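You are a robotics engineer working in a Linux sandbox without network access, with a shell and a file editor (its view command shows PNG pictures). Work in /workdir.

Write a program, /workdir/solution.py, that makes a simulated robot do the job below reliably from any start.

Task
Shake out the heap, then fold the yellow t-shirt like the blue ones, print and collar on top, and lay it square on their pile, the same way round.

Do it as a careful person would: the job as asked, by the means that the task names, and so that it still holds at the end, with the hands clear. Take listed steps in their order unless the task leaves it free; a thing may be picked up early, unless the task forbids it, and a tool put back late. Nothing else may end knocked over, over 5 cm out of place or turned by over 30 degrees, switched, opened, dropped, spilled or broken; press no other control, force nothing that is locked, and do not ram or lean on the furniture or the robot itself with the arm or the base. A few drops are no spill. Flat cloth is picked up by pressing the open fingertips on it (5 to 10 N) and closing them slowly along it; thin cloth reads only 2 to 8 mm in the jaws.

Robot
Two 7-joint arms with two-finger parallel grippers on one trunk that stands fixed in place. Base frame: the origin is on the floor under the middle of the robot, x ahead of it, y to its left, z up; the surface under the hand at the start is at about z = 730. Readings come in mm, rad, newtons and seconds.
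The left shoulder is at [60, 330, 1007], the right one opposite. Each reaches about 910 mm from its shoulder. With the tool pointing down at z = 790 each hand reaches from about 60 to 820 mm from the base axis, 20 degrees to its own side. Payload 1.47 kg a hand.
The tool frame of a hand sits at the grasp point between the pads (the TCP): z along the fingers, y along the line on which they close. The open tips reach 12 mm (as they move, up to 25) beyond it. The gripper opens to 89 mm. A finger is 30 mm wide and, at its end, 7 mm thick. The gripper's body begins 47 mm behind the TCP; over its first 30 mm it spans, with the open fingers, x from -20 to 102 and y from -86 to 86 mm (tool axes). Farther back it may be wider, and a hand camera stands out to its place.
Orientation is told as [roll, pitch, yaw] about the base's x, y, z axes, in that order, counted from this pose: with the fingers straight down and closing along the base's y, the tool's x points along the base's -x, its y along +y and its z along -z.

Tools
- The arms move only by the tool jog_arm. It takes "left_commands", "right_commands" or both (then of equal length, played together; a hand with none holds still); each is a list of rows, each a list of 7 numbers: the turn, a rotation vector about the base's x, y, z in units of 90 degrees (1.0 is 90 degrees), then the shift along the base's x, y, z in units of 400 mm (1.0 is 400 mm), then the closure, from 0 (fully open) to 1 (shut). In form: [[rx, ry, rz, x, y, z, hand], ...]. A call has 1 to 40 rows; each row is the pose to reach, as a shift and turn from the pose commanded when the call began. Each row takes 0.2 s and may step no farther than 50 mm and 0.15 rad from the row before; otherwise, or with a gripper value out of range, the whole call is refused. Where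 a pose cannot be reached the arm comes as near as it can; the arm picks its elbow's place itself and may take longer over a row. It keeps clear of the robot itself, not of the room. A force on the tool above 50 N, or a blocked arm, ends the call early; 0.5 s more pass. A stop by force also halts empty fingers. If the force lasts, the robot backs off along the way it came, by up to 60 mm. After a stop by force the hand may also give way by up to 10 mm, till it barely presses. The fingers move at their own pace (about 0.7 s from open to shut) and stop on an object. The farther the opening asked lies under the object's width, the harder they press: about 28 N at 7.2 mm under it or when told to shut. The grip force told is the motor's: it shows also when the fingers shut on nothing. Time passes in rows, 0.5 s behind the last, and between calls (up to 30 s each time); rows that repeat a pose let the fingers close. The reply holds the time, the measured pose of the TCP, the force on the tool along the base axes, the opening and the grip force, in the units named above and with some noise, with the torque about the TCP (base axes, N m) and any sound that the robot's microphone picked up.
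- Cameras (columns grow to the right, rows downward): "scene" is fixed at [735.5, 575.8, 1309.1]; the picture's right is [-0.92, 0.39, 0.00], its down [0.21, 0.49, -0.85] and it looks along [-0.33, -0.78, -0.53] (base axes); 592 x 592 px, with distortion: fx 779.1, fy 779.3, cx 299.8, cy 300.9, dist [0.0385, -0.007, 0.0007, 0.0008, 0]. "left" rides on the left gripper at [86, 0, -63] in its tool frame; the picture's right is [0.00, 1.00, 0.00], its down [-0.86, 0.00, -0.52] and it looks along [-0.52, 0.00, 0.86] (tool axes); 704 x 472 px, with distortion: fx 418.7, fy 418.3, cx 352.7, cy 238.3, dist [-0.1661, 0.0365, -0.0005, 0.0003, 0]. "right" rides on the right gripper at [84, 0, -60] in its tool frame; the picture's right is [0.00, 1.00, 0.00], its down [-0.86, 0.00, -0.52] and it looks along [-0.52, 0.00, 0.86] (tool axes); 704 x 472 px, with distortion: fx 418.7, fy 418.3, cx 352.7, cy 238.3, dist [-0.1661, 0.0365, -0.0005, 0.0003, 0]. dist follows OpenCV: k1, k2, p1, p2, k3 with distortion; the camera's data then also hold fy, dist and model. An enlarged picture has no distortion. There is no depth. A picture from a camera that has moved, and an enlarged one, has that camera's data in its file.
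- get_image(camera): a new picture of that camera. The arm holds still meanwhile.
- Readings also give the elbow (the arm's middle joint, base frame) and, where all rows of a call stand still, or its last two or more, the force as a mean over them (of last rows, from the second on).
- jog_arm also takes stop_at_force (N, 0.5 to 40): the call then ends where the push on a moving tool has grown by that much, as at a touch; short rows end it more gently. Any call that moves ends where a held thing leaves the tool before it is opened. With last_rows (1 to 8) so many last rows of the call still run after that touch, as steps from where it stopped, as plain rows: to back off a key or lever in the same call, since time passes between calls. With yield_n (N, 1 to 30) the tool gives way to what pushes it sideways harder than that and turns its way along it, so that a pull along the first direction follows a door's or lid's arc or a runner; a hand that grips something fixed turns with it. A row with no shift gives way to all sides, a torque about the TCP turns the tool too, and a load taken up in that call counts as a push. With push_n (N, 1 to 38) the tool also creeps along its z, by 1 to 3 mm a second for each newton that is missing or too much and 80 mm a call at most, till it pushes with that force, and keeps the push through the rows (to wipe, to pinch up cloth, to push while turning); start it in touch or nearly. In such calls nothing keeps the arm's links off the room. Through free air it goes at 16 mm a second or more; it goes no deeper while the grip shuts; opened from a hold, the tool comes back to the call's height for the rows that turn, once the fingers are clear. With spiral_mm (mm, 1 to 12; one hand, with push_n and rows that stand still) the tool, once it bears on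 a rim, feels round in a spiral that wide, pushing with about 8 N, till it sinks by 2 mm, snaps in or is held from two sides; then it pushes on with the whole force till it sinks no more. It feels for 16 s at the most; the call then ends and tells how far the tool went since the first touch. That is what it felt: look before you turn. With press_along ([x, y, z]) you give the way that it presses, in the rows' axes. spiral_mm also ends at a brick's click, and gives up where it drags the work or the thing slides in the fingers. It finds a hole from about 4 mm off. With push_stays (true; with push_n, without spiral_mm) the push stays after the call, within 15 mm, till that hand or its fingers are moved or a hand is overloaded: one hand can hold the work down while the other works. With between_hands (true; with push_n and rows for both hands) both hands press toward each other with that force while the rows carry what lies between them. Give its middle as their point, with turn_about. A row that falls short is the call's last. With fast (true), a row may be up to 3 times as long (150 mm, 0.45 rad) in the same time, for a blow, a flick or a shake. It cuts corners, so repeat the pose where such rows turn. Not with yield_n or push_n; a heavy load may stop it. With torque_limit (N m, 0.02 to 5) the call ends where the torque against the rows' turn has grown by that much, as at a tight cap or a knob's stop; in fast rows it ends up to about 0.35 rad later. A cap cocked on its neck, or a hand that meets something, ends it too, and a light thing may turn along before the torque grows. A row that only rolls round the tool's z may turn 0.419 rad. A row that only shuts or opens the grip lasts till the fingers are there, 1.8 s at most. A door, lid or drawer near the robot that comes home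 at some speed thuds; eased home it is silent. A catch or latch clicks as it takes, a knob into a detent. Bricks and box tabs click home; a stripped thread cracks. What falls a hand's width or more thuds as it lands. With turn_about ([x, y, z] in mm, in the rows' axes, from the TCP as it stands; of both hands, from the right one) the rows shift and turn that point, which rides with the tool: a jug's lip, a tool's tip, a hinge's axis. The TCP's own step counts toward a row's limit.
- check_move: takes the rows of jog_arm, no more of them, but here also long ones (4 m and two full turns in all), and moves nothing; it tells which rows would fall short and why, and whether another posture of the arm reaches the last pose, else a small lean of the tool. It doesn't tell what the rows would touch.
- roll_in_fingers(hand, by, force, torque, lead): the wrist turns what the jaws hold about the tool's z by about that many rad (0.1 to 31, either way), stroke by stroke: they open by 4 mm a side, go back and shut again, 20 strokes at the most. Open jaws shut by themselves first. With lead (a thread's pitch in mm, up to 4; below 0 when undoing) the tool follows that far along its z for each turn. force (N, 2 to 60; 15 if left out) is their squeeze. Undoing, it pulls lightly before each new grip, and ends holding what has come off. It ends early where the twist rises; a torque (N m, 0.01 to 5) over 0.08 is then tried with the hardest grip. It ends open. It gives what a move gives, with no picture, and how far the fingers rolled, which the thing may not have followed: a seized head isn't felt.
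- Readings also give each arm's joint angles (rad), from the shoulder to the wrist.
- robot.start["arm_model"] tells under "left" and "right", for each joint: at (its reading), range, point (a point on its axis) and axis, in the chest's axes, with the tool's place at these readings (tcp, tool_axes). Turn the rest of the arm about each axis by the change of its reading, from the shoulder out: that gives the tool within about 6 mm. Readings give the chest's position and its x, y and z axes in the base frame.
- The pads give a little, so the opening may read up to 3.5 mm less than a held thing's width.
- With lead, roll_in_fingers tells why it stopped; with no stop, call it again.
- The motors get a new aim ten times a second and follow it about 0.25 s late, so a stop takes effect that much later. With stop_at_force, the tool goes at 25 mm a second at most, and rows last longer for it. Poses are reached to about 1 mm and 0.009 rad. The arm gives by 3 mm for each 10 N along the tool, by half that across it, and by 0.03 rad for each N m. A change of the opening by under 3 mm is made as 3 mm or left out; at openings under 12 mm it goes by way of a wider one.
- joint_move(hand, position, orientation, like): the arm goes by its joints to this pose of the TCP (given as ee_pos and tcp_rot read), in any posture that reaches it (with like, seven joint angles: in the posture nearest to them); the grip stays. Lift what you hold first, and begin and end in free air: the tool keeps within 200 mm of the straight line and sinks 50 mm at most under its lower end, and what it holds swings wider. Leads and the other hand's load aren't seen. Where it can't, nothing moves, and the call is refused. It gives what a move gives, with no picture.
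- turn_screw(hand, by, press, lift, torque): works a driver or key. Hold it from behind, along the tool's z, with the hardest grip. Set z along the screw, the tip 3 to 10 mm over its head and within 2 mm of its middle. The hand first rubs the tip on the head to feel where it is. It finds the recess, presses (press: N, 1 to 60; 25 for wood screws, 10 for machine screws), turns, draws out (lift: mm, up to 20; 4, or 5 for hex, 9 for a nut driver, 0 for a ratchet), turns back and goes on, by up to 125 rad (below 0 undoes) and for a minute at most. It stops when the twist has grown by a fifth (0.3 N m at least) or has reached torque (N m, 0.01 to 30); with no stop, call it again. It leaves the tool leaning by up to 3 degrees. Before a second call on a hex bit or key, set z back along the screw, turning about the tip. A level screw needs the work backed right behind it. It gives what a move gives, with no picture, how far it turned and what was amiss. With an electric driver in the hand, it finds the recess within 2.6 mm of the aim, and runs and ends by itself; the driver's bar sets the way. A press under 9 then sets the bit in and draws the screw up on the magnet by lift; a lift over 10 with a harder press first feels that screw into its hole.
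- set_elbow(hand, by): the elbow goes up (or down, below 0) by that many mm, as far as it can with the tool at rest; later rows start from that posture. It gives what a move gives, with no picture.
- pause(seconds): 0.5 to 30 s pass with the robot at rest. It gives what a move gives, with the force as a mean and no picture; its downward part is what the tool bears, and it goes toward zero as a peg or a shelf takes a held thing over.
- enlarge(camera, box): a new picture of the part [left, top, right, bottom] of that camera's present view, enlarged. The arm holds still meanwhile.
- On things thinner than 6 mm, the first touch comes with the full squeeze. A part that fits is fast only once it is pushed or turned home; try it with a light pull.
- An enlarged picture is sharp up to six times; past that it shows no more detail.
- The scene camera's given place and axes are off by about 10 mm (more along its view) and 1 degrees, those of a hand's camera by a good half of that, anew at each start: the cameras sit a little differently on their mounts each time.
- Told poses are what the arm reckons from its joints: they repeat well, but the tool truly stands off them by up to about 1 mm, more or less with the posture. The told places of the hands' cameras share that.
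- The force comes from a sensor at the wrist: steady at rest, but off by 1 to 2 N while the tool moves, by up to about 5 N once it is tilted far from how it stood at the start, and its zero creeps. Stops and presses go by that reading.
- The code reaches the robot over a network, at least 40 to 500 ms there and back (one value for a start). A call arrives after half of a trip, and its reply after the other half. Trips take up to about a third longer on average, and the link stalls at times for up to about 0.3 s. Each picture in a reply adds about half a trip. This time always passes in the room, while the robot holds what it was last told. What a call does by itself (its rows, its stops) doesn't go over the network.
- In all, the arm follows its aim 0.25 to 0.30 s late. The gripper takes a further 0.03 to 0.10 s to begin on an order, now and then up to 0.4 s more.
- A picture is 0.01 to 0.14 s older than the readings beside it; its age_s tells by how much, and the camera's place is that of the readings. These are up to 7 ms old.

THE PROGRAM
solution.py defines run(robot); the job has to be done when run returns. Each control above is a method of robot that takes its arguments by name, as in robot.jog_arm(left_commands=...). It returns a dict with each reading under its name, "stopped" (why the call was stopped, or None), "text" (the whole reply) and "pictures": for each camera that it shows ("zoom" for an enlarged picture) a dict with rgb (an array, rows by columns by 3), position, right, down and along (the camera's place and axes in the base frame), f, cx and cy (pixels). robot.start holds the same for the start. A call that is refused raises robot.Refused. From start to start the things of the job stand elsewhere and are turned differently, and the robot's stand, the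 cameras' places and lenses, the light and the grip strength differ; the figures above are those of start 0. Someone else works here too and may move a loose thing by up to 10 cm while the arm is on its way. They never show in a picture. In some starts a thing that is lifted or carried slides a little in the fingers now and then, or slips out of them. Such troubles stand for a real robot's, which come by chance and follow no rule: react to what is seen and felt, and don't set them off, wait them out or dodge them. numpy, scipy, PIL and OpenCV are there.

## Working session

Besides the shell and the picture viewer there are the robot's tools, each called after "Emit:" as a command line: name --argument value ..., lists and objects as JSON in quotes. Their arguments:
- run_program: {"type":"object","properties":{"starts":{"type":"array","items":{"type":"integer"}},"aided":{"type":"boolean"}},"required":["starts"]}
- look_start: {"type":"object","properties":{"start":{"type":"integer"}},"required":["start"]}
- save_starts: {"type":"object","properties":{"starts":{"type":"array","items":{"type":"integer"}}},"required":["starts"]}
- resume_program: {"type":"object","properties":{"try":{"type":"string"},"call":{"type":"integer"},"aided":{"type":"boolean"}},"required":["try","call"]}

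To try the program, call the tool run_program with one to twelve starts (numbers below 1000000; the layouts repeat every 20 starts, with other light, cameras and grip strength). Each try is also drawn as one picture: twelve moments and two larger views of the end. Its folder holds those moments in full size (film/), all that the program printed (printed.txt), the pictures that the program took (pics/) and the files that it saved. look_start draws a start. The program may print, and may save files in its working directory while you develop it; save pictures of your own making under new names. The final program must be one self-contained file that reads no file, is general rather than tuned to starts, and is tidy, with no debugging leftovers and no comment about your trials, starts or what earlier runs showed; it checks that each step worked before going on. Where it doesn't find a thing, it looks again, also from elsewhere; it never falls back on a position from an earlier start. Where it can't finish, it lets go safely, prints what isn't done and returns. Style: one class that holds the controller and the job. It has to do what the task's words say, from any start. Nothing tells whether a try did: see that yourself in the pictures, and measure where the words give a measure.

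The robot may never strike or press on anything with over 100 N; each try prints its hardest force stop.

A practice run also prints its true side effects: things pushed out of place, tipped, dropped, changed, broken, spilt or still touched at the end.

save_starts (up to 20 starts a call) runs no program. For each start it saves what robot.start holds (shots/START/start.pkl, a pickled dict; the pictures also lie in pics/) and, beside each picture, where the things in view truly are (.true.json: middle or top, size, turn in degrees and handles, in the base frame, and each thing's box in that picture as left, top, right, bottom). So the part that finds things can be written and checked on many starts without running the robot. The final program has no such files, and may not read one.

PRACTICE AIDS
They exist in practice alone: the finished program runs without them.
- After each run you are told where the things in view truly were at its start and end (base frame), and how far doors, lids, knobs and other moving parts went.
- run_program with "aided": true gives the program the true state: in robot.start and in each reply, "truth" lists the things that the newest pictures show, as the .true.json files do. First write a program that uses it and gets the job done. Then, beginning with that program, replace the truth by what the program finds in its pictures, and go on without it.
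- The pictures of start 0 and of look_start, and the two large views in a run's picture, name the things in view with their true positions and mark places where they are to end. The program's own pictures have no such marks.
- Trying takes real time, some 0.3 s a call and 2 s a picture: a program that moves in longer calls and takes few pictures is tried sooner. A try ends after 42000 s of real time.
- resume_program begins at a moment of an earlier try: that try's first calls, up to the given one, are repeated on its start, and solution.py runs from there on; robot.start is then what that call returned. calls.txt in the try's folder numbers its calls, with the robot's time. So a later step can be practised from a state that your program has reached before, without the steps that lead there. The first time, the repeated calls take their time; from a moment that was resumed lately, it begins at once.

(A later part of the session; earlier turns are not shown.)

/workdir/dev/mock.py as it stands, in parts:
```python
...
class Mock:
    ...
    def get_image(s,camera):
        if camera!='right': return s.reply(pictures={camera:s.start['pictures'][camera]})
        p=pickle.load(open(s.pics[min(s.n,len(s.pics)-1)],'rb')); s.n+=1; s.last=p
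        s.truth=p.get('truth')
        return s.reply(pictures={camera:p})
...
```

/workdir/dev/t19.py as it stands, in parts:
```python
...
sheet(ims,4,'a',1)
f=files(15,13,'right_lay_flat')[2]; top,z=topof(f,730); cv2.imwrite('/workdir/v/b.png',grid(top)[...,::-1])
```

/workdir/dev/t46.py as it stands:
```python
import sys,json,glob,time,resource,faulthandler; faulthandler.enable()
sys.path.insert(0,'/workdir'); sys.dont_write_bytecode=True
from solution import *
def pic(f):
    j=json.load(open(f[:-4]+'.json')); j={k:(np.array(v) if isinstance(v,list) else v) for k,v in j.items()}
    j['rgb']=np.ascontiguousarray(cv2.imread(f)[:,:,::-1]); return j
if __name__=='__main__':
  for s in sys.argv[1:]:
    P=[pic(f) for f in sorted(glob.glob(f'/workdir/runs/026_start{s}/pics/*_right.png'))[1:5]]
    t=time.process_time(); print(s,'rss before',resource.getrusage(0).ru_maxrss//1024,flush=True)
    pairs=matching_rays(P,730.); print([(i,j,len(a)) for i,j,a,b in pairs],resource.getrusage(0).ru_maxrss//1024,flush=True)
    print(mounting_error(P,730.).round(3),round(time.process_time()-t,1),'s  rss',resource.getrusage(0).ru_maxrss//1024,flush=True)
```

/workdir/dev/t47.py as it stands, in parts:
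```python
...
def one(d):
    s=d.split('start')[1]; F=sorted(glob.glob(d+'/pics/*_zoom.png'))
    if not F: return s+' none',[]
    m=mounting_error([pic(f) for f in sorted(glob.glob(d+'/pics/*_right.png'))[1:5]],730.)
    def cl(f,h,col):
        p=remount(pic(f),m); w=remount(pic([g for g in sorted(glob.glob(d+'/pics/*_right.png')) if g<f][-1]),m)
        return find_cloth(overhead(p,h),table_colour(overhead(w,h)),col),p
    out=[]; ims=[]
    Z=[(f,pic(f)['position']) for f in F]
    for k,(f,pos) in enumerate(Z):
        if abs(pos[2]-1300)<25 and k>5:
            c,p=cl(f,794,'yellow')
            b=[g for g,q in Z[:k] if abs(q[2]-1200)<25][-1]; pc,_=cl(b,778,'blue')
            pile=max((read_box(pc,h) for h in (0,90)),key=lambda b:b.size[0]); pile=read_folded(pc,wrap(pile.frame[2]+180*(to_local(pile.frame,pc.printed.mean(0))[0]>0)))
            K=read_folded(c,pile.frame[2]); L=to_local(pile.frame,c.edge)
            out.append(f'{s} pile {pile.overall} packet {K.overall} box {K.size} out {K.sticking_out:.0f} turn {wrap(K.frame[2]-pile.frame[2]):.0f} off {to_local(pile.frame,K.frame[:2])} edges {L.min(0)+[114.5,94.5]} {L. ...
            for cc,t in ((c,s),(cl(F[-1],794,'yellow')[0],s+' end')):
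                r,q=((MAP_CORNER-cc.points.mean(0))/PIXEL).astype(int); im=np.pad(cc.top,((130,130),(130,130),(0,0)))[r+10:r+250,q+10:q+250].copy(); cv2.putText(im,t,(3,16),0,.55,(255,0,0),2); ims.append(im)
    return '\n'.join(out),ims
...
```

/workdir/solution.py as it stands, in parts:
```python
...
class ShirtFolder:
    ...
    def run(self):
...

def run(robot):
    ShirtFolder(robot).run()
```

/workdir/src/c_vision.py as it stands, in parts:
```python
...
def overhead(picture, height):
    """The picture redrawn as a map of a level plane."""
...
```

```bash
cd /workdir/dev; cat > t48.py <<'E'
from t46 import *
import os
ims=[]
for s in sys.argv[1:]:
    d=glob.glob(f'/workdir/runs/027_start{s}')[0]
    for f in sorted(glob.glob(d+'/pics/*_zoom.png')):
        p=pic(f)
        if p['position'][2]>1420:
            im=cv2.resize(overhead(p,735)[90:620,40:630],(236,212),interpolation=cv2.INTER_AREA)
            cv2.putText(im,s+' '+os.path.basename(f)[:3],(3,16),0,.55,(255,0,0),2); ims.append(im)
ims+=[ims[0]*0]*(-len(ims)%8)
cv2.imwrite('/workdir/v/b.png',np.vstack([np.hstack(ims[r:r+8]) for r in range(0,len(ims),8)])[:,:,::-1])
E
python3 t48.py 510 514; cd ..; for d in runs/027_*; do echo $d $(awk '{print $4}' $d/calls.txt | sort | uniq -c | tr '\n' ' '); done; cut -d' ' -f4- runs/027_*/calls.txt | sort | uniq -c
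```

```text
runs/027_start500 19 enlarge 24 get_image 81 jog_arm 10 joint_move
runs/027_start501 21 enlarge 26 get_image 90 jog_arm 10 joint_move
runs/027_start503 19 enlarge 24 get_image 82 jog_arm 11 joint_move
runs/027_start504 21 enlarge 26 get_image 91 jog_arm 11 joint_move
runs/027_start505 20 enlarge 25 get_image 90 jog_arm 14 joint_move
runs/027_start506 22 enlarge 28 get_image 98 jog_arm 13 joint_move
runs/027_start509 18 enlarge 23 get_image 81 jog_arm 12 joint_move
runs/027_start510 27 enlarge 35 get_image 138 jog_arm 15 joint_move
runs/027_start512 23 enlarge 28 get_image 106 jog_arm 12 joint_move
runs/027_start513 22 enlarge 27 get_image 94 jog_arm 9 joint_move
runs/027_start514 39 enlarge 49 get_image 202 jog_arm 17 joint_move
runs/027_start515 20 enlarge 25 get_image 92 jog_arm 11 joint_move
    271 enlarge
    340 get_image
   1245 jog_arm
    145 joint_move
```

View /workdir/v/b.png

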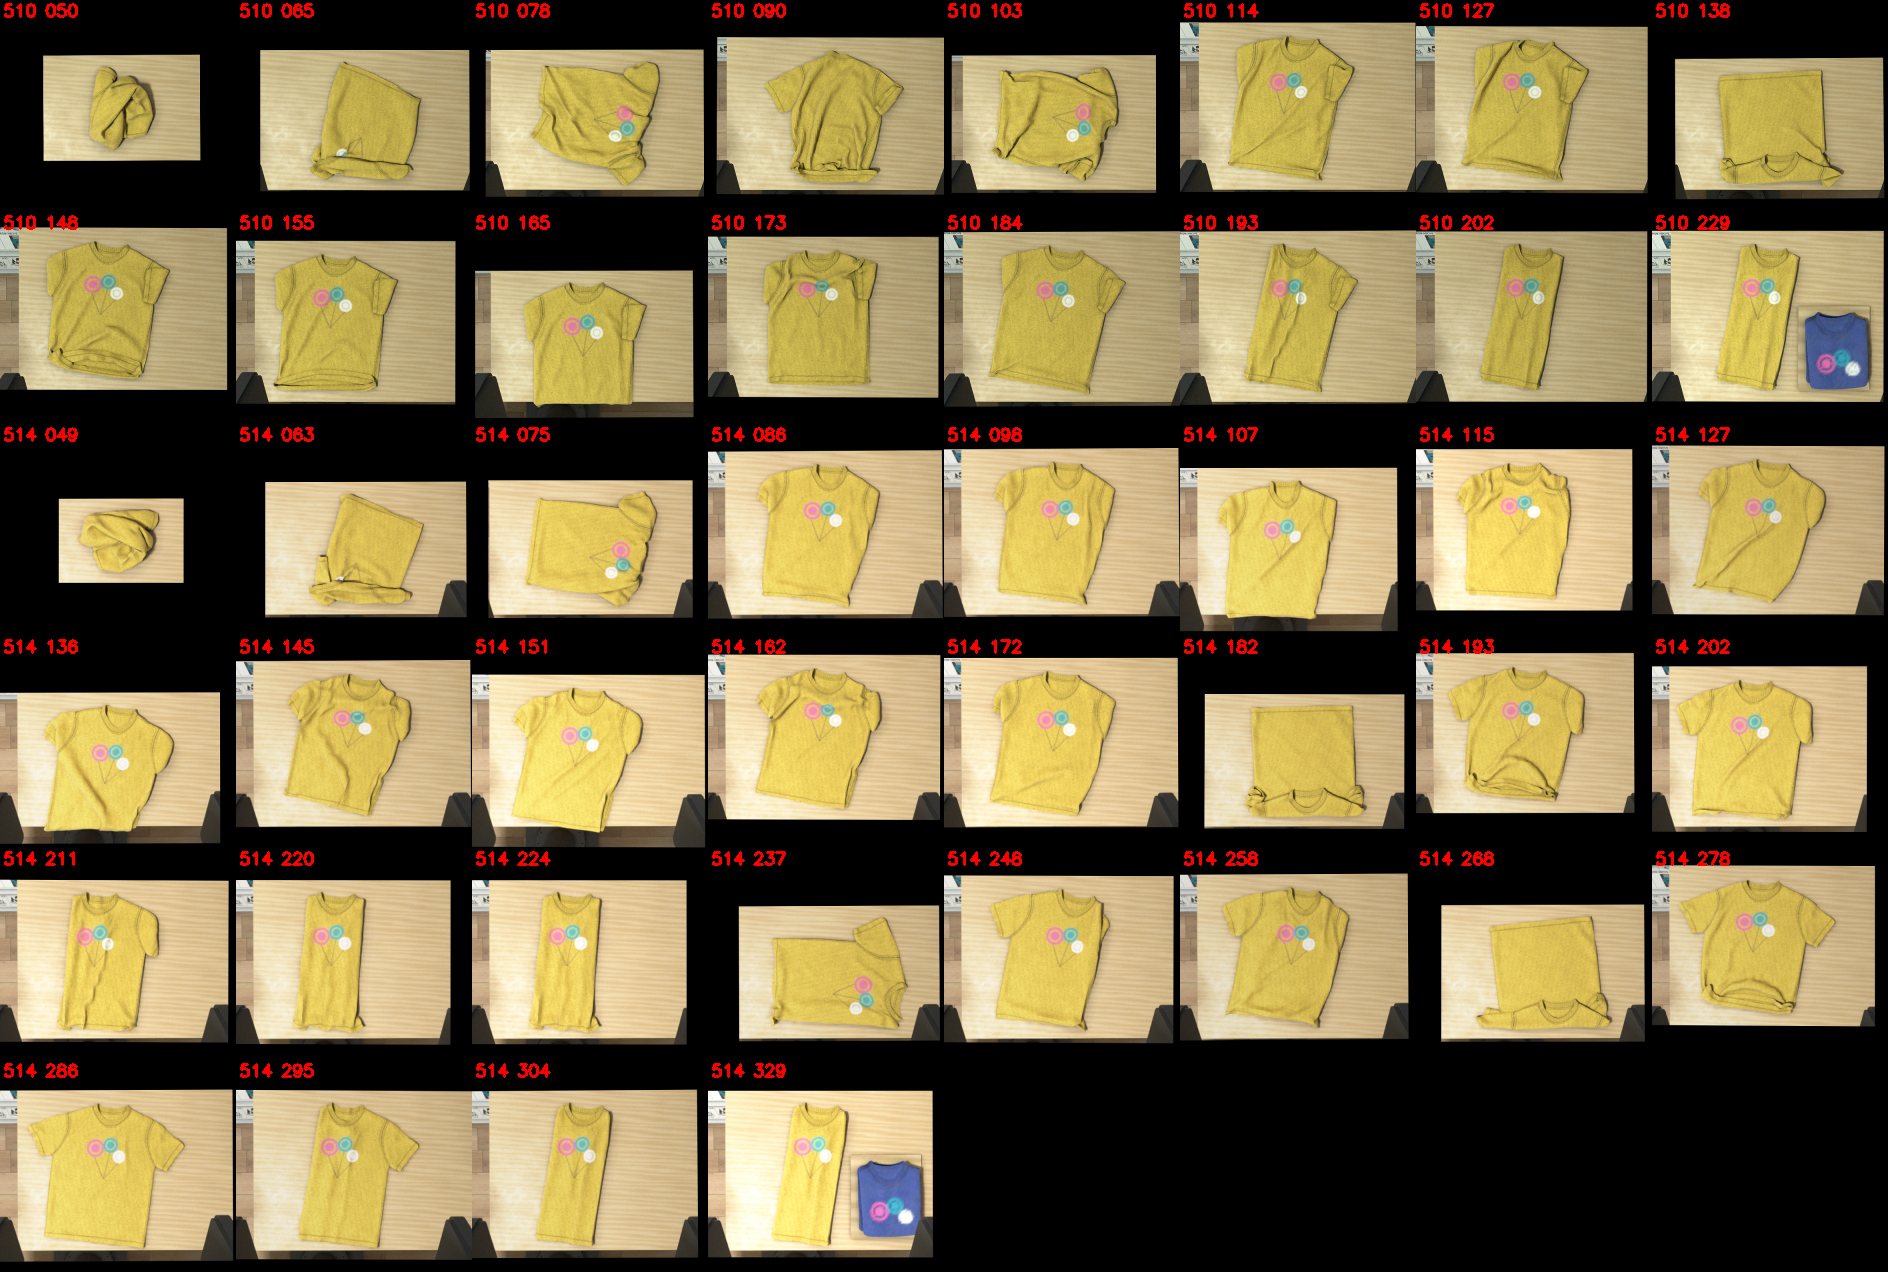

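```bash
cd /workdir; grep -rIl -i -E "229" --include=*.py --include=*.txt dev src runs/*/printed.txt | head -20; echo ---; grep -rI -h -i -E "blue t|pile of|folded t|board'" runs/*/printed.txt | head -8 | cut -c1-600; echo ---; ls runs | head -60 | tr '\n' ' '; echo; find runs -type f ! -name '*.png' ! -name '*.json' | sed 's/.*\///' | sort | uniq -c | sort -rn | head -20
```

```text
runs/002_start0/printed.txt
---
pic 1.255080223083496 [{'name': 'yellow t-shirt', 'centre': [521.0, -155.0, 758.0], 'corners': [[431.0, -221.0, 741.0], [568.0, -272.0, 737.0], [596.0, -89.0, 768.0], [514.0, -35.0, 742.0]], 'top_z': 803.0, 'own_corners': [[490.0, -97.0, 732.0], [448.0, -178.0, 732.0], [449.0, -219.0, 731.0], [549.0, -66.0, 731.0]], 'lies_open': 0.21, 'neck': [575.0, -241.0, 732.0]}, {'name': 'folded blue t-shirt', 'centre': [478.0, -712.0, 772.0], 'size': [189.0, 229.0, 21.0], 'yaw': -75.0, 'tilt': 0, 'foot_top_z': [761.0, 782.0]}, {'name': 'folded blue t-shirt', 'centre': [488.0, -699.0, 750.0], 'size': [189
pic 1.1786000728607178 [{'name': 'yellow t-shirt', 'centre': [521.0, -155.0, 758.0], 'corners': [[431.0, -221.0, 741.0], [568.0, -272.0, 737.0], [596.0, -89.0, 768.0], [514.0, -35.0, 742.0]], 'top_z': 803.0, 'own_corners': [[490.0, -97.0, 732.0], [448.0, -178.0, 732.0], [449.0, -219.0, 731.0], [549.0, -66.0, 731.0]], 'lies_open': 0.21, 'neck': [575.0, -241.0, 732.0]}, {'name': 'folded blue t-shirt', 'centre': [478.0, -712.0, 772.0], 'size': [189.0, 229.0, 21.0], 'yaw': -75.0, 'tilt': 0, 'foot_top_z': [761.0, 782.0]}, {'name': 'folded blue t-shirt', 'centre': [488.0, -699.0, 750.0], 'size': [18
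pic 1.652512788772583 [{'name': 'yellow t-shirt', 'centre': [521.0, -155.0, 758.0], 'corners': [[431.0, -221.0, 741.0], [568.0, -272.0, 737.0], [596.0, -89.0, 768.0], [514.0, -35.0, 742.0]], 'top_z': 803.0, 'own_corners': [[490.0, -97.0, 732.0], [448.0, -178.0, 732.0], [449.0, -219.0, 731.0], [549.0, -66.0, 731.0]], 'lies_open': 0.21, 'neck': [575.0, -241.0, 732.0]}, {'name': 'folded blue t-shirt', 'centre': [478.0, -712.0, 772.0], 'size': [189.0, 229.0, 21.0], 'yaw': -75.0, 'tilt': 0, 'foot_top_z': [761.0, 782.0]}, {'name': 'folded blue t-shirt', 'centre': [488.0, -699.0, 750.0], 'size': [189
pic 1.4477627277374268 [{'name': 'yellow t-shirt', 'centre': [521.0, -155.0, 758.0], 'corners': [[431.0, -221.0, 741.0], [568.0, -272.0, 737.0], [596.0, -89.0, 768.0], [514.0, -35.0, 742.0]], 'top_z': 803.0, 'own_corners': [[490.0, -97.0, 732.0], [448.0, -178.0, 732.0], [449.0, -219.0, 731.0], [549.0, -66.0, 731.0]], 'lies_open': 0.21, 'neck': [575.0, -241.0, 732.0]}, {'name': 'folded blue t-shirt', 'centre': [478.0, -712.0, 772.0], 'size': [189.0, 229.0, 21.0], 'yaw': -75.0, 'tilt': 0, 'foot_top_z': [761.0, 782.0]}, {'name': 'folded blue t-shirt', 'centre': [488.0, -699.0, 750.0], 'size': [18
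    B = [t for t in T if 'board' in t['name']][0]
    B = [t for t in T if 'board' in t['name']][0]
---
002_start0 003_start0 003_start1 003_start2 003_start3 004_start0 004_start1 004_start12 004_start15 004_start17 004_start18 004_start2 004_start3 004_start4 004_start6 004_start7 004_start9 005_start0 005_start1 005_start14 005_start15 005_start17 005_start2 005_start3 005_start4 005_start5 005_start6 005_start8 005_start9 006_start0 006_start1 006_start2 006_start3 006_start4 006_start5 007_start0 007_start1 007_start12 007_start15 007_start17 007_start2 007_start3 007_start4 007_start5 007_start6 007_start8 007_start9 008_start0 008_start1 008_start12 008_start15 008_start17 008_start2 008_start3 008_start4 008_start5 008_start6 008_start8 008_start9 009_start0 
    194 solution.py
    194 printed.txt
    194 calls.txt
    163 log.txt
    108 p_007_zoom_find_pile.pkl
    108 p_006_right_find_pile.pkl
    108 p_005_zoom_find_pile.pkl
    108 p_004_right_find_pile.pkl
    108 p_003_right_get_ready.pkl
    108 p_002_right_get_ready.pkl
    108 p_001_right_get_ready.pkl
    108 p_000_right_get_ready.pkl
     96 p_013_zoom_find_pile.pkl
     96 p_012_right_find_pile.pkl
     96 p_011_zoom_find_pile.pkl
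     96 p_010_right_find_pile.pkl
     96 p_009_zoom_measure_pile.pkl
     96 p_008_right_measure_pile.pkl
     95 p_015_zoom_lay_flat.pkl
     95 p_014_right_lay_flat.pkl
```

```bash
cd /workdir; sed -n 893,921p solution.py; python3 - <<'E'
import glob
for d in sorted(glob.glob('runs/027_*')):
    L=[l.split() for l in open(d+'/calls.txt') if l[0].isdigit()]
    print('==',d[-3:]); seg=[]; t0=0; n=0
    for l in L:
        t=float(l[1]); k=l[3]
        seg.append({'jog_arm':f'{t-t0:.1f}','joint_move':'J','get_image':'I','enlarge':'Z'}[k]); t0=t
        if k=='enlarge':
            n+=1
            if n>5: print('  ',l[0].rjust(3),' '.join(seg))
            seg=[]
E
```

```text
    def smooth_hem(self, shirt):
        """Turn a hem that has curled up back down, with the open fingertips just clear of the flat cloth."""
        stages = []
        for past, height, span, lean in ((-65, -1, 160, 0), (-15, -1, 190, 0), (10, 12, 210, -4), (55, 3, 250, -12)):
            frame = np.r_[to_table(shirt.frame, [shirt.length+past, 0]), shirt.heading]
            frame = moved_along(frame, max(self.NEAR_EDGE-frame[0], 0))
            stages.append(abreast(dict.fromkeys(SIDE, 0), frame, self.TABLE+height, span, lean))
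        self.approach(stages[0], 70, 40)
        self.move(in_turn(stages[0], *stages), 20)
        self.move({hand: [shifted(pose, rise=85)] for hand, pose in stages[-1].items()})
        return 'smoothed'

    def draw_back(self, shirt, way):
        """Draw a flat shirt that hangs over the table's edge back onto it, by the shoulders."""
        poses = {hand: least_leaning(hand, level_poses(to_table(shirt.frame, [52, -100*side]), self.TABLE,
                                                       shirt.heading))
                 for hand, side in SIDE.items()}
        self.pinch(poses)
        stages = [{hand: shifted(pose, along*toward(shirt.heading), rise) for hand, pose in poses.items()}
                  for along, rise in ((25, 55), (way+20, 55), (way, 12), (way, 12))]
        self.carry(in_turn(*stages), 25)
        self.let_go(stages[-1])
        return 'drawn back'

    def count_since(self, move, earlier):
        """How often a move has been made since another one was."""
        return list(takewhile(lambda made: made != earlier, reversed(self.moves))).count(move)

    def holds_to_try(self, cloth, shirt):
== 500
    36 2.8 I Z
    45 3.7 7.7 3.3 2.4 5.0 2.2 3.7 I Z
    56 2.8 3.8 2.9 4.6 5.5 1.5 3.8 J 1.4 I Z
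    66 2.6 7.7 2.7 2.0 I 4.2 1.3 2.4 I Z
    72 2.4 3.3 1.2 2.3 I Z
    80 2.7 8.3 2.0 2.3 1.4 2.6 I Z
    88 2.9 7.7 2.8 3.1 2.2 3.1 I Z
    93 2.7 J 2.1 I Z
    98 2.2 J 2.2 I Z
   106 3.4 4.5 7.6 2.5 J 1.7 I Z
   109 2.2 I Z
   112 2.5 I Z
   127 2.7 8.6 3.2 2.6 3.4 2.1 2.2 2.3 1.2 2.3 2.4 1.9 3.4 I Z
   133 3.0 3.7 7.4 2.7 I Z
== 501
    36 3.0 I Z
    45 3.6 8.7 2.4 2.9 5.9 1.6 3.1 I Z
    55 4.8 3.5 2.2 2.0 I 4.5 1.5 4.1 I Z
    61 2.5 3.4 1.3 2.7 I Z
    70 3.6 9.0 2.7 1.6 3.5 J 1.5 I Z
    76 2.7 3.4 1.3 2.8 I Z
    85 3.5 7.5 2.8 2.0 4.1 1.5 2.9 I Z
    93 3.6 9.4 2.6 3.3 2.2 2.7 I Z
   101 3.7 8.2 2.8 2.7 1.6 3.7 I Z
   106 3.1 J 2.6 I Z
   111 2.3 J 2.7 I Z
   119 3.3 4.7 7.6 2.7 J 1.8 I Z
   122 2.5 I Z
   125 2.6 I Z
   140 2.9 8.0 2.4 2.7 3.5 1.6 1.6 2.6 1.4 2.5 2.6 2.1 3.4 I Z
   146 3.0 4.0 7.4 2.9 I Z
== 503
    36 2.7 I Z
    45 3.0 4.3 2.6 2.5 4.9 2.2 3.8 I Z
    57 4.1 8.3 2.0 1.1 I 4.2 1.3 3.9 J 1.3 I Z
    63 3.1 3.1 1.2 2.3 I Z
    72 3.0 7.8 2.1 1.1 4.5 1.2 2.9 I Z
    80 3.2 8.5 2.4 3.1 1.4 2.6 I Z
    88 3.3 8.0 2.4 3.1 1.3 3.0 I Z
    93 2.6 J 2.0 I Z
    98 2.1 J 2.1 I Z
   106 3.6 4.4 6.3 2.5 J 1.9 I Z
   109 2.0 I Z
   112 2.5 I Z
   127 3.4 8.9 2.6 2.4 3.3 1.4 2.0 2.6 1.1 1.6 2.5 1.0 3.8 I Z
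   135 2.8 3.8 6.2 2.3 J 2.1 I Z
== 504
    36 3.7 I Z
    45 3.2 3.4 2.5 2.6 5.2 1.5 3.2 I Z
    57 4.5 4.4 2.4 1.2 I 4.2 1.4 4.0 J 1.4 I Z
    63 2.5 3.1 1.2 2.4 I Z
    70 3.4 12.8 2.3 1.4 2.6 I Z
    78 2.5 2.9 1.1 2.5 J 1.3 I Z
    87 3.2 8.1 2.8 1.9 4.6 1.3 2.7 I Z
    95 2.7 3.4 2.1 3.1 1.4 2.7 I Z
   103 3.1 12.7 2.7 3.2 2.1 2.7 I Z
   108 2.8 J 2.4 I Z
   113 2.2 J 3.0 I Z
   121 3.2 4.5 7.4 2.5 J 1.8 I Z
   124 2.1 I Z
   127 2.5 I Z
   142 3.4 9.1 2.3 2.4 3.4 1.3 1.5 2.6 1.1 1.6 2.6 1.1 3.3 I Z
   148 2.8 3.9 7.3 2.8 I Z
== 505
    36 2.8 I Z
    47 2.5 3.8 2.6 2.4 6.4 1.2 3.1 J 1.2 I Z
    59 3.9 7.5 2.1 1.1 I 4.0 1.3 3.9 J 1.3 I Z
    65 3.2 3.1 1.1 2.4 I Z
    72 2.7 8.3 2.4 1.3 2.8 I Z
    83 3.9 3.1 2.6 1.9 4.5 1.3 3.4 J 1.3 I Z
    91 3.2 9.0 2.5 3.0 2.1 3.3 I Z
    99 3.3 8.1 2.7 2.5 1.4 2.8 I Z
   104 2.8 J 2.4 I Z
   109 2.2 J 3.1 I Z
   117 3.7 4.5 7.6 2.3 J 1.9 I Z
   120 2.0 I Z
   123 2.3 I Z
   140 3.2 4.3 2.6 2.3 3.2 1.3 1.4 2.7 1.1 1.8 2.7 1.1 3.0 J 1.3 I Z
   148 3.0 3.7 8.0 2.5 J 2.1 I Z
== 506
    36 3.2 I Z
    45 4.3 8.7 2.9 2.9 6.0 2.0 3.3 I Z
    57 4.7 4.8 3.1 2.1 I 4.6 1.6 4.1 J 1.5 I Z
    63 2.7 3.2 1.3 2.5 I Z
    70 3.6 9.2 2.8 1.7 2.7 I Z
    78 2.6 3.3 1.4 2.5 J 1.4 I Z
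    85 3.7 8.2 2.7 1.6 4.1 I Z
    97 3.5 3.1 3.1 2.1 I 4.3 1.7 2.9 J 1.5 I Z
   105 2.8 3.4 2.9 3.3 1.6 2.7 I Z
   113 2.7 3.6 2.7 3.3 1.6 3.0 I Z
   118 3.8 J 2.5 I Z
   123 2.4 J 2.7 I Z
   131 3.9 3.9 8.5 2.7 J 1.9 I Z
   134 2.4 I Z
   137 3.4 I Z
   152 3.7 8.8 2.7 2.5 3.5 1.5 1.6 2.7 1.4 2.5 2.6 1.3 4.4 I Z
   160 3.2 4.0 7.5 2.9 J 3.1 I Z
== 509
    38 2.9 I Z
    47 2.5 3.8 2.0 2.5 5.1 1.4 3.0 I Z
    57 2.7 3.1 2.9 1.9 I 3.8 1.4 2.3 I Z
    66 3.7 7.6 2.7 1.1 3.8 1.3 2.7 I Z
    76 3.2 8.3 2.5 3.2 1.5 2.7 J 2.5 I Z
    84 2.5 8.1 2.0 3.2 2.0 2.8 I Z
    89 3.0 J 3.3 I Z
    94 2.1 J 2.6 I Z
   103 3.5 4.5 8.8 0.9 2.5 J 1.7 I Z
   106 2.1 I Z
   109 3.2 I Z
   124 3.4 8.4 2.6 2.4 3.3 1.3 2.0 2.8 2.0 1.6 2.6 1.2 3.2 I Z
   133 2.8 3.8 9.5 1.1 2.5 J 2.3 I Z
== 510
    38 3.5 I Z
    49 3.3 4.6 2.8 2.7 5.4 2.5 5.0 J 1.6 I Z
    59 3.1 7.9 2.4 1.4 I 4.3 2.5 2.8 I Z
    68 4.1 13.0 3.4 2.2 6.5 1.8 4.8 I Z
    78 3.7 8.2 3.0 1.4 I 5.7 2.4 2.9 I Z
    87 4.2 7.7 2.8 1.4 4.2 1.8 3.0 I Z
    98 3.7 7.9 2.3 1.5 4.2 1.5 3.3 J 1.6 I Z
   107 3.8 4.9 3.2 2.2 5.3 2.4 2.8 I Z
   117 3.8 4.5 2.3 1.4 I 4.8 1.6 2.7 I Z
   123 3.6 3.4 1.6 2.7 I Z
   132 3.0 2.9 1.5 2.8 J J 2.2 I Z
   139 3.6 7.9 3.0 2.5 2.8 I Z
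   149 3.4 8.3 3.0 2.3 I 4.5 1.6 3.1 I Z
   157 3.7 4.1 2.2 2.6 2.4 2.8 I Z
   165 3.8 9.3 2.8 3.4 1.8 3.3 I Z
   170 3.6 J 2.9 I Z
   175 3.4 J 2.8 I Z
   184 3.8 4.9 9.0 1.2 2.9 J 2.1 I Z
   187 2.5 I Z
   190 2.9 I Z
   205 3.3 4.7 3.0 2.7 3.6 1.5 2.4 3.0 2.2 2.1 2.8 2.2 4.4 I Z
   214 3.5 4.1 9.2 1.2 2.8 J 2.6 I Z
== 512
    36 2.8 I Z
    47 3.5 8.3 2.5 2.1 5.1 1.6 3.8 J 1.4 I Z
    56 3.0 8.1 2.8 2.7 5.9 2.4 3.3 I Z
    66 3.9 3.8 2.3 1.1 I 4.2 1.3 2.6 I Z
    74 2.5 3.0 1.3 2.4 J 1.4 I Z
    81 3.4 8.4 2.4 2.2 2.7 I Z
    87 3.4 3.9 1.3 2.3 I Z
    98 3.2 3.6 2.8 2.0 4.0 1.4 2.8 J 1.4 I Z
   107 3.0 3.5 2.8 2.0 3.8 1.4 2.7 I Z
   115 3.3 9.4 2.2 2.4 1.5 2.8 I Z
   123 3.2 4.4 1.9 2.4 1.5 2.9 I Z
   128 2.8 J 2.4 I Z
   133 2.3 J 2.4 I Z
   141 2.7 4.0 7.4 2.6 J 1.8 I Z
   144 2.1 I Z
   147 2.6 I Z
   162 3.3 4.3 2.5 2.5 3.3 1.6 1.6 2.5 1.3 2.4 2.6 2.0 3.3 I Z
   168 2.8 3.9 7.4 2.6 I Z
== 513
    36 3.0 I Z
    45 2.8 3.9 2.5 2.8 5.5 1.7 2.9 I Z
    55 4.3 8.5 3.2 2.2 I 4.5 1.7 4.1 I Z
    63 2.6 3.5 1.4 2.6 J 1.5 I Z
    70 3.7 9.4 2.5 2.4 2.9 I Z
    76 2.9 4.2 1.4 2.5 I Z
    85 3.6 8.4 2.7 1.8 3.7 J 1.6 I Z
    94 3.3 8.0 2.7 1.3 4.2 1.6 3.0 I Z
   102 3.6 8.8 1.9 2.8 1.7 2.6 I Z
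   110 3.5 9.2 2.2 2.9 1.5 3.0 I Z
   113 2.9 I Z
   116 2.5 I Z
   124 3.8 4.8 7.6 2.7 J 1.9 I Z
   127 2.3 I Z
   130 2.7 I Z
   145 3.0 8.0 2.6 2.8 3.5 1.6 2.4 2.7 1.4 1.7 2.7 1.4 4.2 I Z
   151 3.2 4.0 7.5 2.9 I Z
== 514
    38 3.0 I Z
    47 3.9 8.0 3.0 2.7 5.3 2.4 4.3 I Z
    57 4.0 8.9 3.1 1.2 I 3.8 2.2 2.5 I Z
    66 4.7 8.6 3.3 1.2 3.9 2.4 2.6 I Z
    75 3.5 7.7 2.0 1.3 3.9 1.5 3.0 I Z
    83 2.6 3.1 1.4 2.7 J 1.4 I Z
    90 3.4 8.5 2.4 1.5 2.7 I Z
   100 3.8 9.2 2.9 1.2 I 4.1 2.3 3.0 I Z
   108 3.4 3.3 1.3 2.4 J 1.4 I Z
   115 3.5 8.5 3.7 1.7 2.6 I Z
   121 2.5 3.3 1.3 2.5 I Z
   130 3.4 7.7 2.7 2.3 2.8 J 1.4 I Z
   139 3.4 8.2 2.3 1.2 4.0 1.4 2.9 I Z
   148 3.6 4.6 3.1 1.7 5.2 2.3 2.7 I Z
   158 3.6 8.7 2.4 1.2 I 4.4 1.5 2.4 I Z
   166 2.6 3.3 1.3 2.5 J 1.5 I Z
   174 3.3 8.8 2.7 3.3 1.6 2.7 I Z
   182 2.6 8.0 2.2 3.2 1.6 2.9 I Z
   186 2.3 1.9 I Z
   198 3.8 3.9 2.5 1.6 5.2 2.2 2.9 J J 1.9 I Z
   208 4.7 4.2 3.2 1.2 I 4.1 2.3 2.8 I Z
   218 3.3 4.4 2.8 1.2 I 4.2 2.2 3.0 I Z
   227 3.6 8.9 3.0 2.5 5.9 1.5 2.7 I Z
   237 3.0 8.1 3.2 2.1 I 4.2 1.5 2.5 I Z
   245 2.6 3.3 1.3 2.5 J 1.4 I Z
   253 3.5 8.6 2.3 2.7 2.2 3.4 I Z
   261 2.7 8.1 2.8 3.2 1.7 2.9 I Z
   266 3.1 J 2.7 I Z
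   271 2.3 J 2.5 I Z
   279 2.9 4.0 8.0 2.6 J 1.9 I Z
   282 2.3 I Z
   285 2.7 I Z
   300 3.5 8.8 2.6 2.7 3.6 1.6 2.3 2.5 1.3 1.7 2.5 2.0 3.4 I Z
   306 3.1 4.0 7.5 3.8 I Z
== 515
    36 3.0 I Z
    45 3.1 7.8 2.6 2.5 5.7 1.4 3.0 I Z
    54 2.8 7.6 2.6 2.1 5.7 1.4 3.8 I Z
    65 2.8 7.6 2.4 1.7 5.0 1.2 3.4 J 1.2 I Z
    75 3.4 8.9 2.9 1.8 I 3.7 1.4 2.2 I Z
    84 4.3 8.2 2.6 1.0 4.5 1.2 2.2 I Z
    92 2.4 7.6 2.6 3.0 1.2 2.4 I Z
   100 3.0 8.4 1.6 2.6 2.0 2.6 I Z
   105 3.3 J 3.1 I Z
   110 1.9 J 2.3 I Z
   118 3.6 4.4 7.4 2.4 J 1.6 I Z
   121 1.9 I Z
   124 2.3 I Z
   139 3.2 4.6 2.4 2.2 3.2 2.2 1.2 2.7 1.0 2.2 2.6 1.8 3.0 I Z
   147 2.7 3.6 7.2 2.3 J 2.2 I Z
```

```bash
cd /workdir; cp solution.py dev/final_027.py; python3 - <<'E'
s=open('solution.py').read()
s=s.replace("def run(robot):\n    ShirtFolder","def run(robot):\n    if robot.start.get('truth') is not None:\n        for thing in robot.get_image(camera='right')['truth']:\n            print(thing)\n        return\n    ShirtFolder")
open('solution.py','w').write(s)
E
tail -8 solution.py; tail -3 runs/027_start503/calls.txt runs/027_start510/calls.txt runs/027_start509/calls.txt 2>/dev/null || for s in 503 509 510; do tail -n 3 runs/027_start$s/calls.txt; done
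```

```text
def run(robot):
    if robot.start.get('truth') is not None:
        for thing in robot.get_image(camera='right')['truth']:
            print(thing)
        return
    ShirtFolder(robot).run()
134 282.4 s get_image
135 282.8 s enlarge
136 285.0 s jog_arm
132 288.0 s get_image
133 288.4 s enlarge
134 291.0 s jog_arm
213 555.6 s get_image
214 556.4 s enlarge
215 559.5 s jog_arm
```

Emit:
resume_program --try "027_start503" --call 135 --aided true

```text
start 503: the program ran to its end; ended at 283 s after 1 calls; force stops 0; side effects: none; picture: runs/028_start503/film.png
truly, at the start (base frame, mm): yellow t-shirt middle [516.0, -151.0, 757.0], its own corners (two of the hem, then the upper outer ends) [[506.0, -145.0, 731.0], [537.0, -195.0, 731.0], [557.0, -230.0, 732.0], [469.0, -71.0, 731.0]], the middle of its top edge [507.0, -258.0, 733.0], 24% lying open
truly, at the end (base frame, mm): yellow t-shirt middle [482.0, -728.0, 795.0], its own corners (two of the hem, then the upper outer ends) [[565.0, -724.0, 796.0], [552.0, -797.0, 794.0], [546.0, -756.0, 800.0], [534.0, -691.0, 794.0]], the middle of its top edge [590.0, -746.0, 784.0], 30% lying open
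{'name': 'yellow t-shirt', 'centre': [482.0, -728.0, 795.0], 'corners': [[369.0, -794.0, 793.0], [569.0, -833.0, 786.0], [598.0, -654.0, 784.0], [410.0, -613.0, 793.0]], 'top_z': 817.0, 'own_corners': [[565.0, -724.0, 796.0], [552.0, -797.0, 794.0], [546.0, -756.0, 800.0], [534.0, -691.0, 794.0]], 'lies_open': 0.3, 'neck': [590.0, -746.0, 784.0]}
```

```bash
cd /workdir; tail -n 8 solution.py; python3 - <<'E'
import numpy as np
c=np.array([[369.0, -794.0], [569.0, -833.0], [598.0, -654.0], [410.0, -613.0]])
print(np.linalg.norm(c-np.roll(c,1,0),axis=1))
import cv2; print(cv2.minAreaRect(c.astype(np.float32)))
E
```

```text
def run(robot):
    if robot.start.get('truth') is not None:
        for thing in robot.get_image(camera='right')['truth']:
            print(thing)
        return
    ShirtFolder(robot).run()
[185.58555978 203.76702383 181.33394608 192.41881405]
((486.75201416015625, -722.464111328125), (185.50103759765625, 203.7670135498047), 78.96578979492188)
```

Emit:
resume_program --try "027_start510" --call 214 --aided true

```text
start 510: the program ran to its end; ended at 555 s after 1 calls; force stops 0; side effects: none; picture: runs/029_start510/film.png
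truly, at the start (base frame, mm): yellow t-shirt middle [542.0, -161.0, 757.0], its own corners (two of the hem, then the upper outer ends) [[550.0, -154.0, 731.0], [492.0, -165.0, 731.0], [453.0, -171.0, 732.0], [632.0, -146.0, 731.0]], the middle of its top edge [445.0, -115.0, 733.0], 24% lying open
truly, at the end (base frame, mm): yellow t-shirt middle [480.0, -860.0, 795.0], its own corners (two of the hem, then the upper outer ends) [[549.0, -788.0, 793.0], [580.0, -895.0, 790.0], [524.0, -817.0, 799.0], [539.0, -856.0, 797.0]], the middle of its top edge [587.0, -832.0, 784.0], 29% lying open
{'name': 'yellow t-shirt', 'centre': [480.0, -860.0, 795.0], 'corners': [[361.0, -801.0, 795.0], [409.0, -976.0, 789.0], [607.0, -933.0, 790.0], [553.0, -744.0, 787.0]], 'top_z': 815.0, 'own_corners': [[549.0, -788.0, 793.0], [580.0, -895.0, 790.0], [524.0, -817.0, 799.0], [539.0, -856.0, 797.0]], 'lies_open': 0.29, 'neck': [587.0, -832.0, 784.0]}
```

```bash
cd /workdir; cp dev/final_027.py solution.py; cmp solution.py runs/027_start500/solution.py && echo "restored: identical to the file of run 027"; tail -n 4 solution.py; grep -n -i -E "truth|open\(|pickle|imwrite|print\(" solution.py
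```

```text
restored: identical to the file of run 027


def run(robot):
    ShirtFolder(robot).run()
1171:        print(f'Not done: {self.left_to_do}, because {trouble}.')
1179:            print(f'Not done: tidying up, because {more}.')
```

```bash
cd /workdir; cmp solution.py runs/027_start510/solution.py && echo "identical to the file of run 027"; python3 -B -c "
import solution, numpy as np
c=np.array([[361,-801],[409,-976],[607,-933],[553,-744]]); print(np.linalg.norm(c-np.roll(c,-1,0),axis=1).round())"; grep -c truth solution.py
```

```text
identical to the file of run 027
[181. 203. 197. 200.]
0
```

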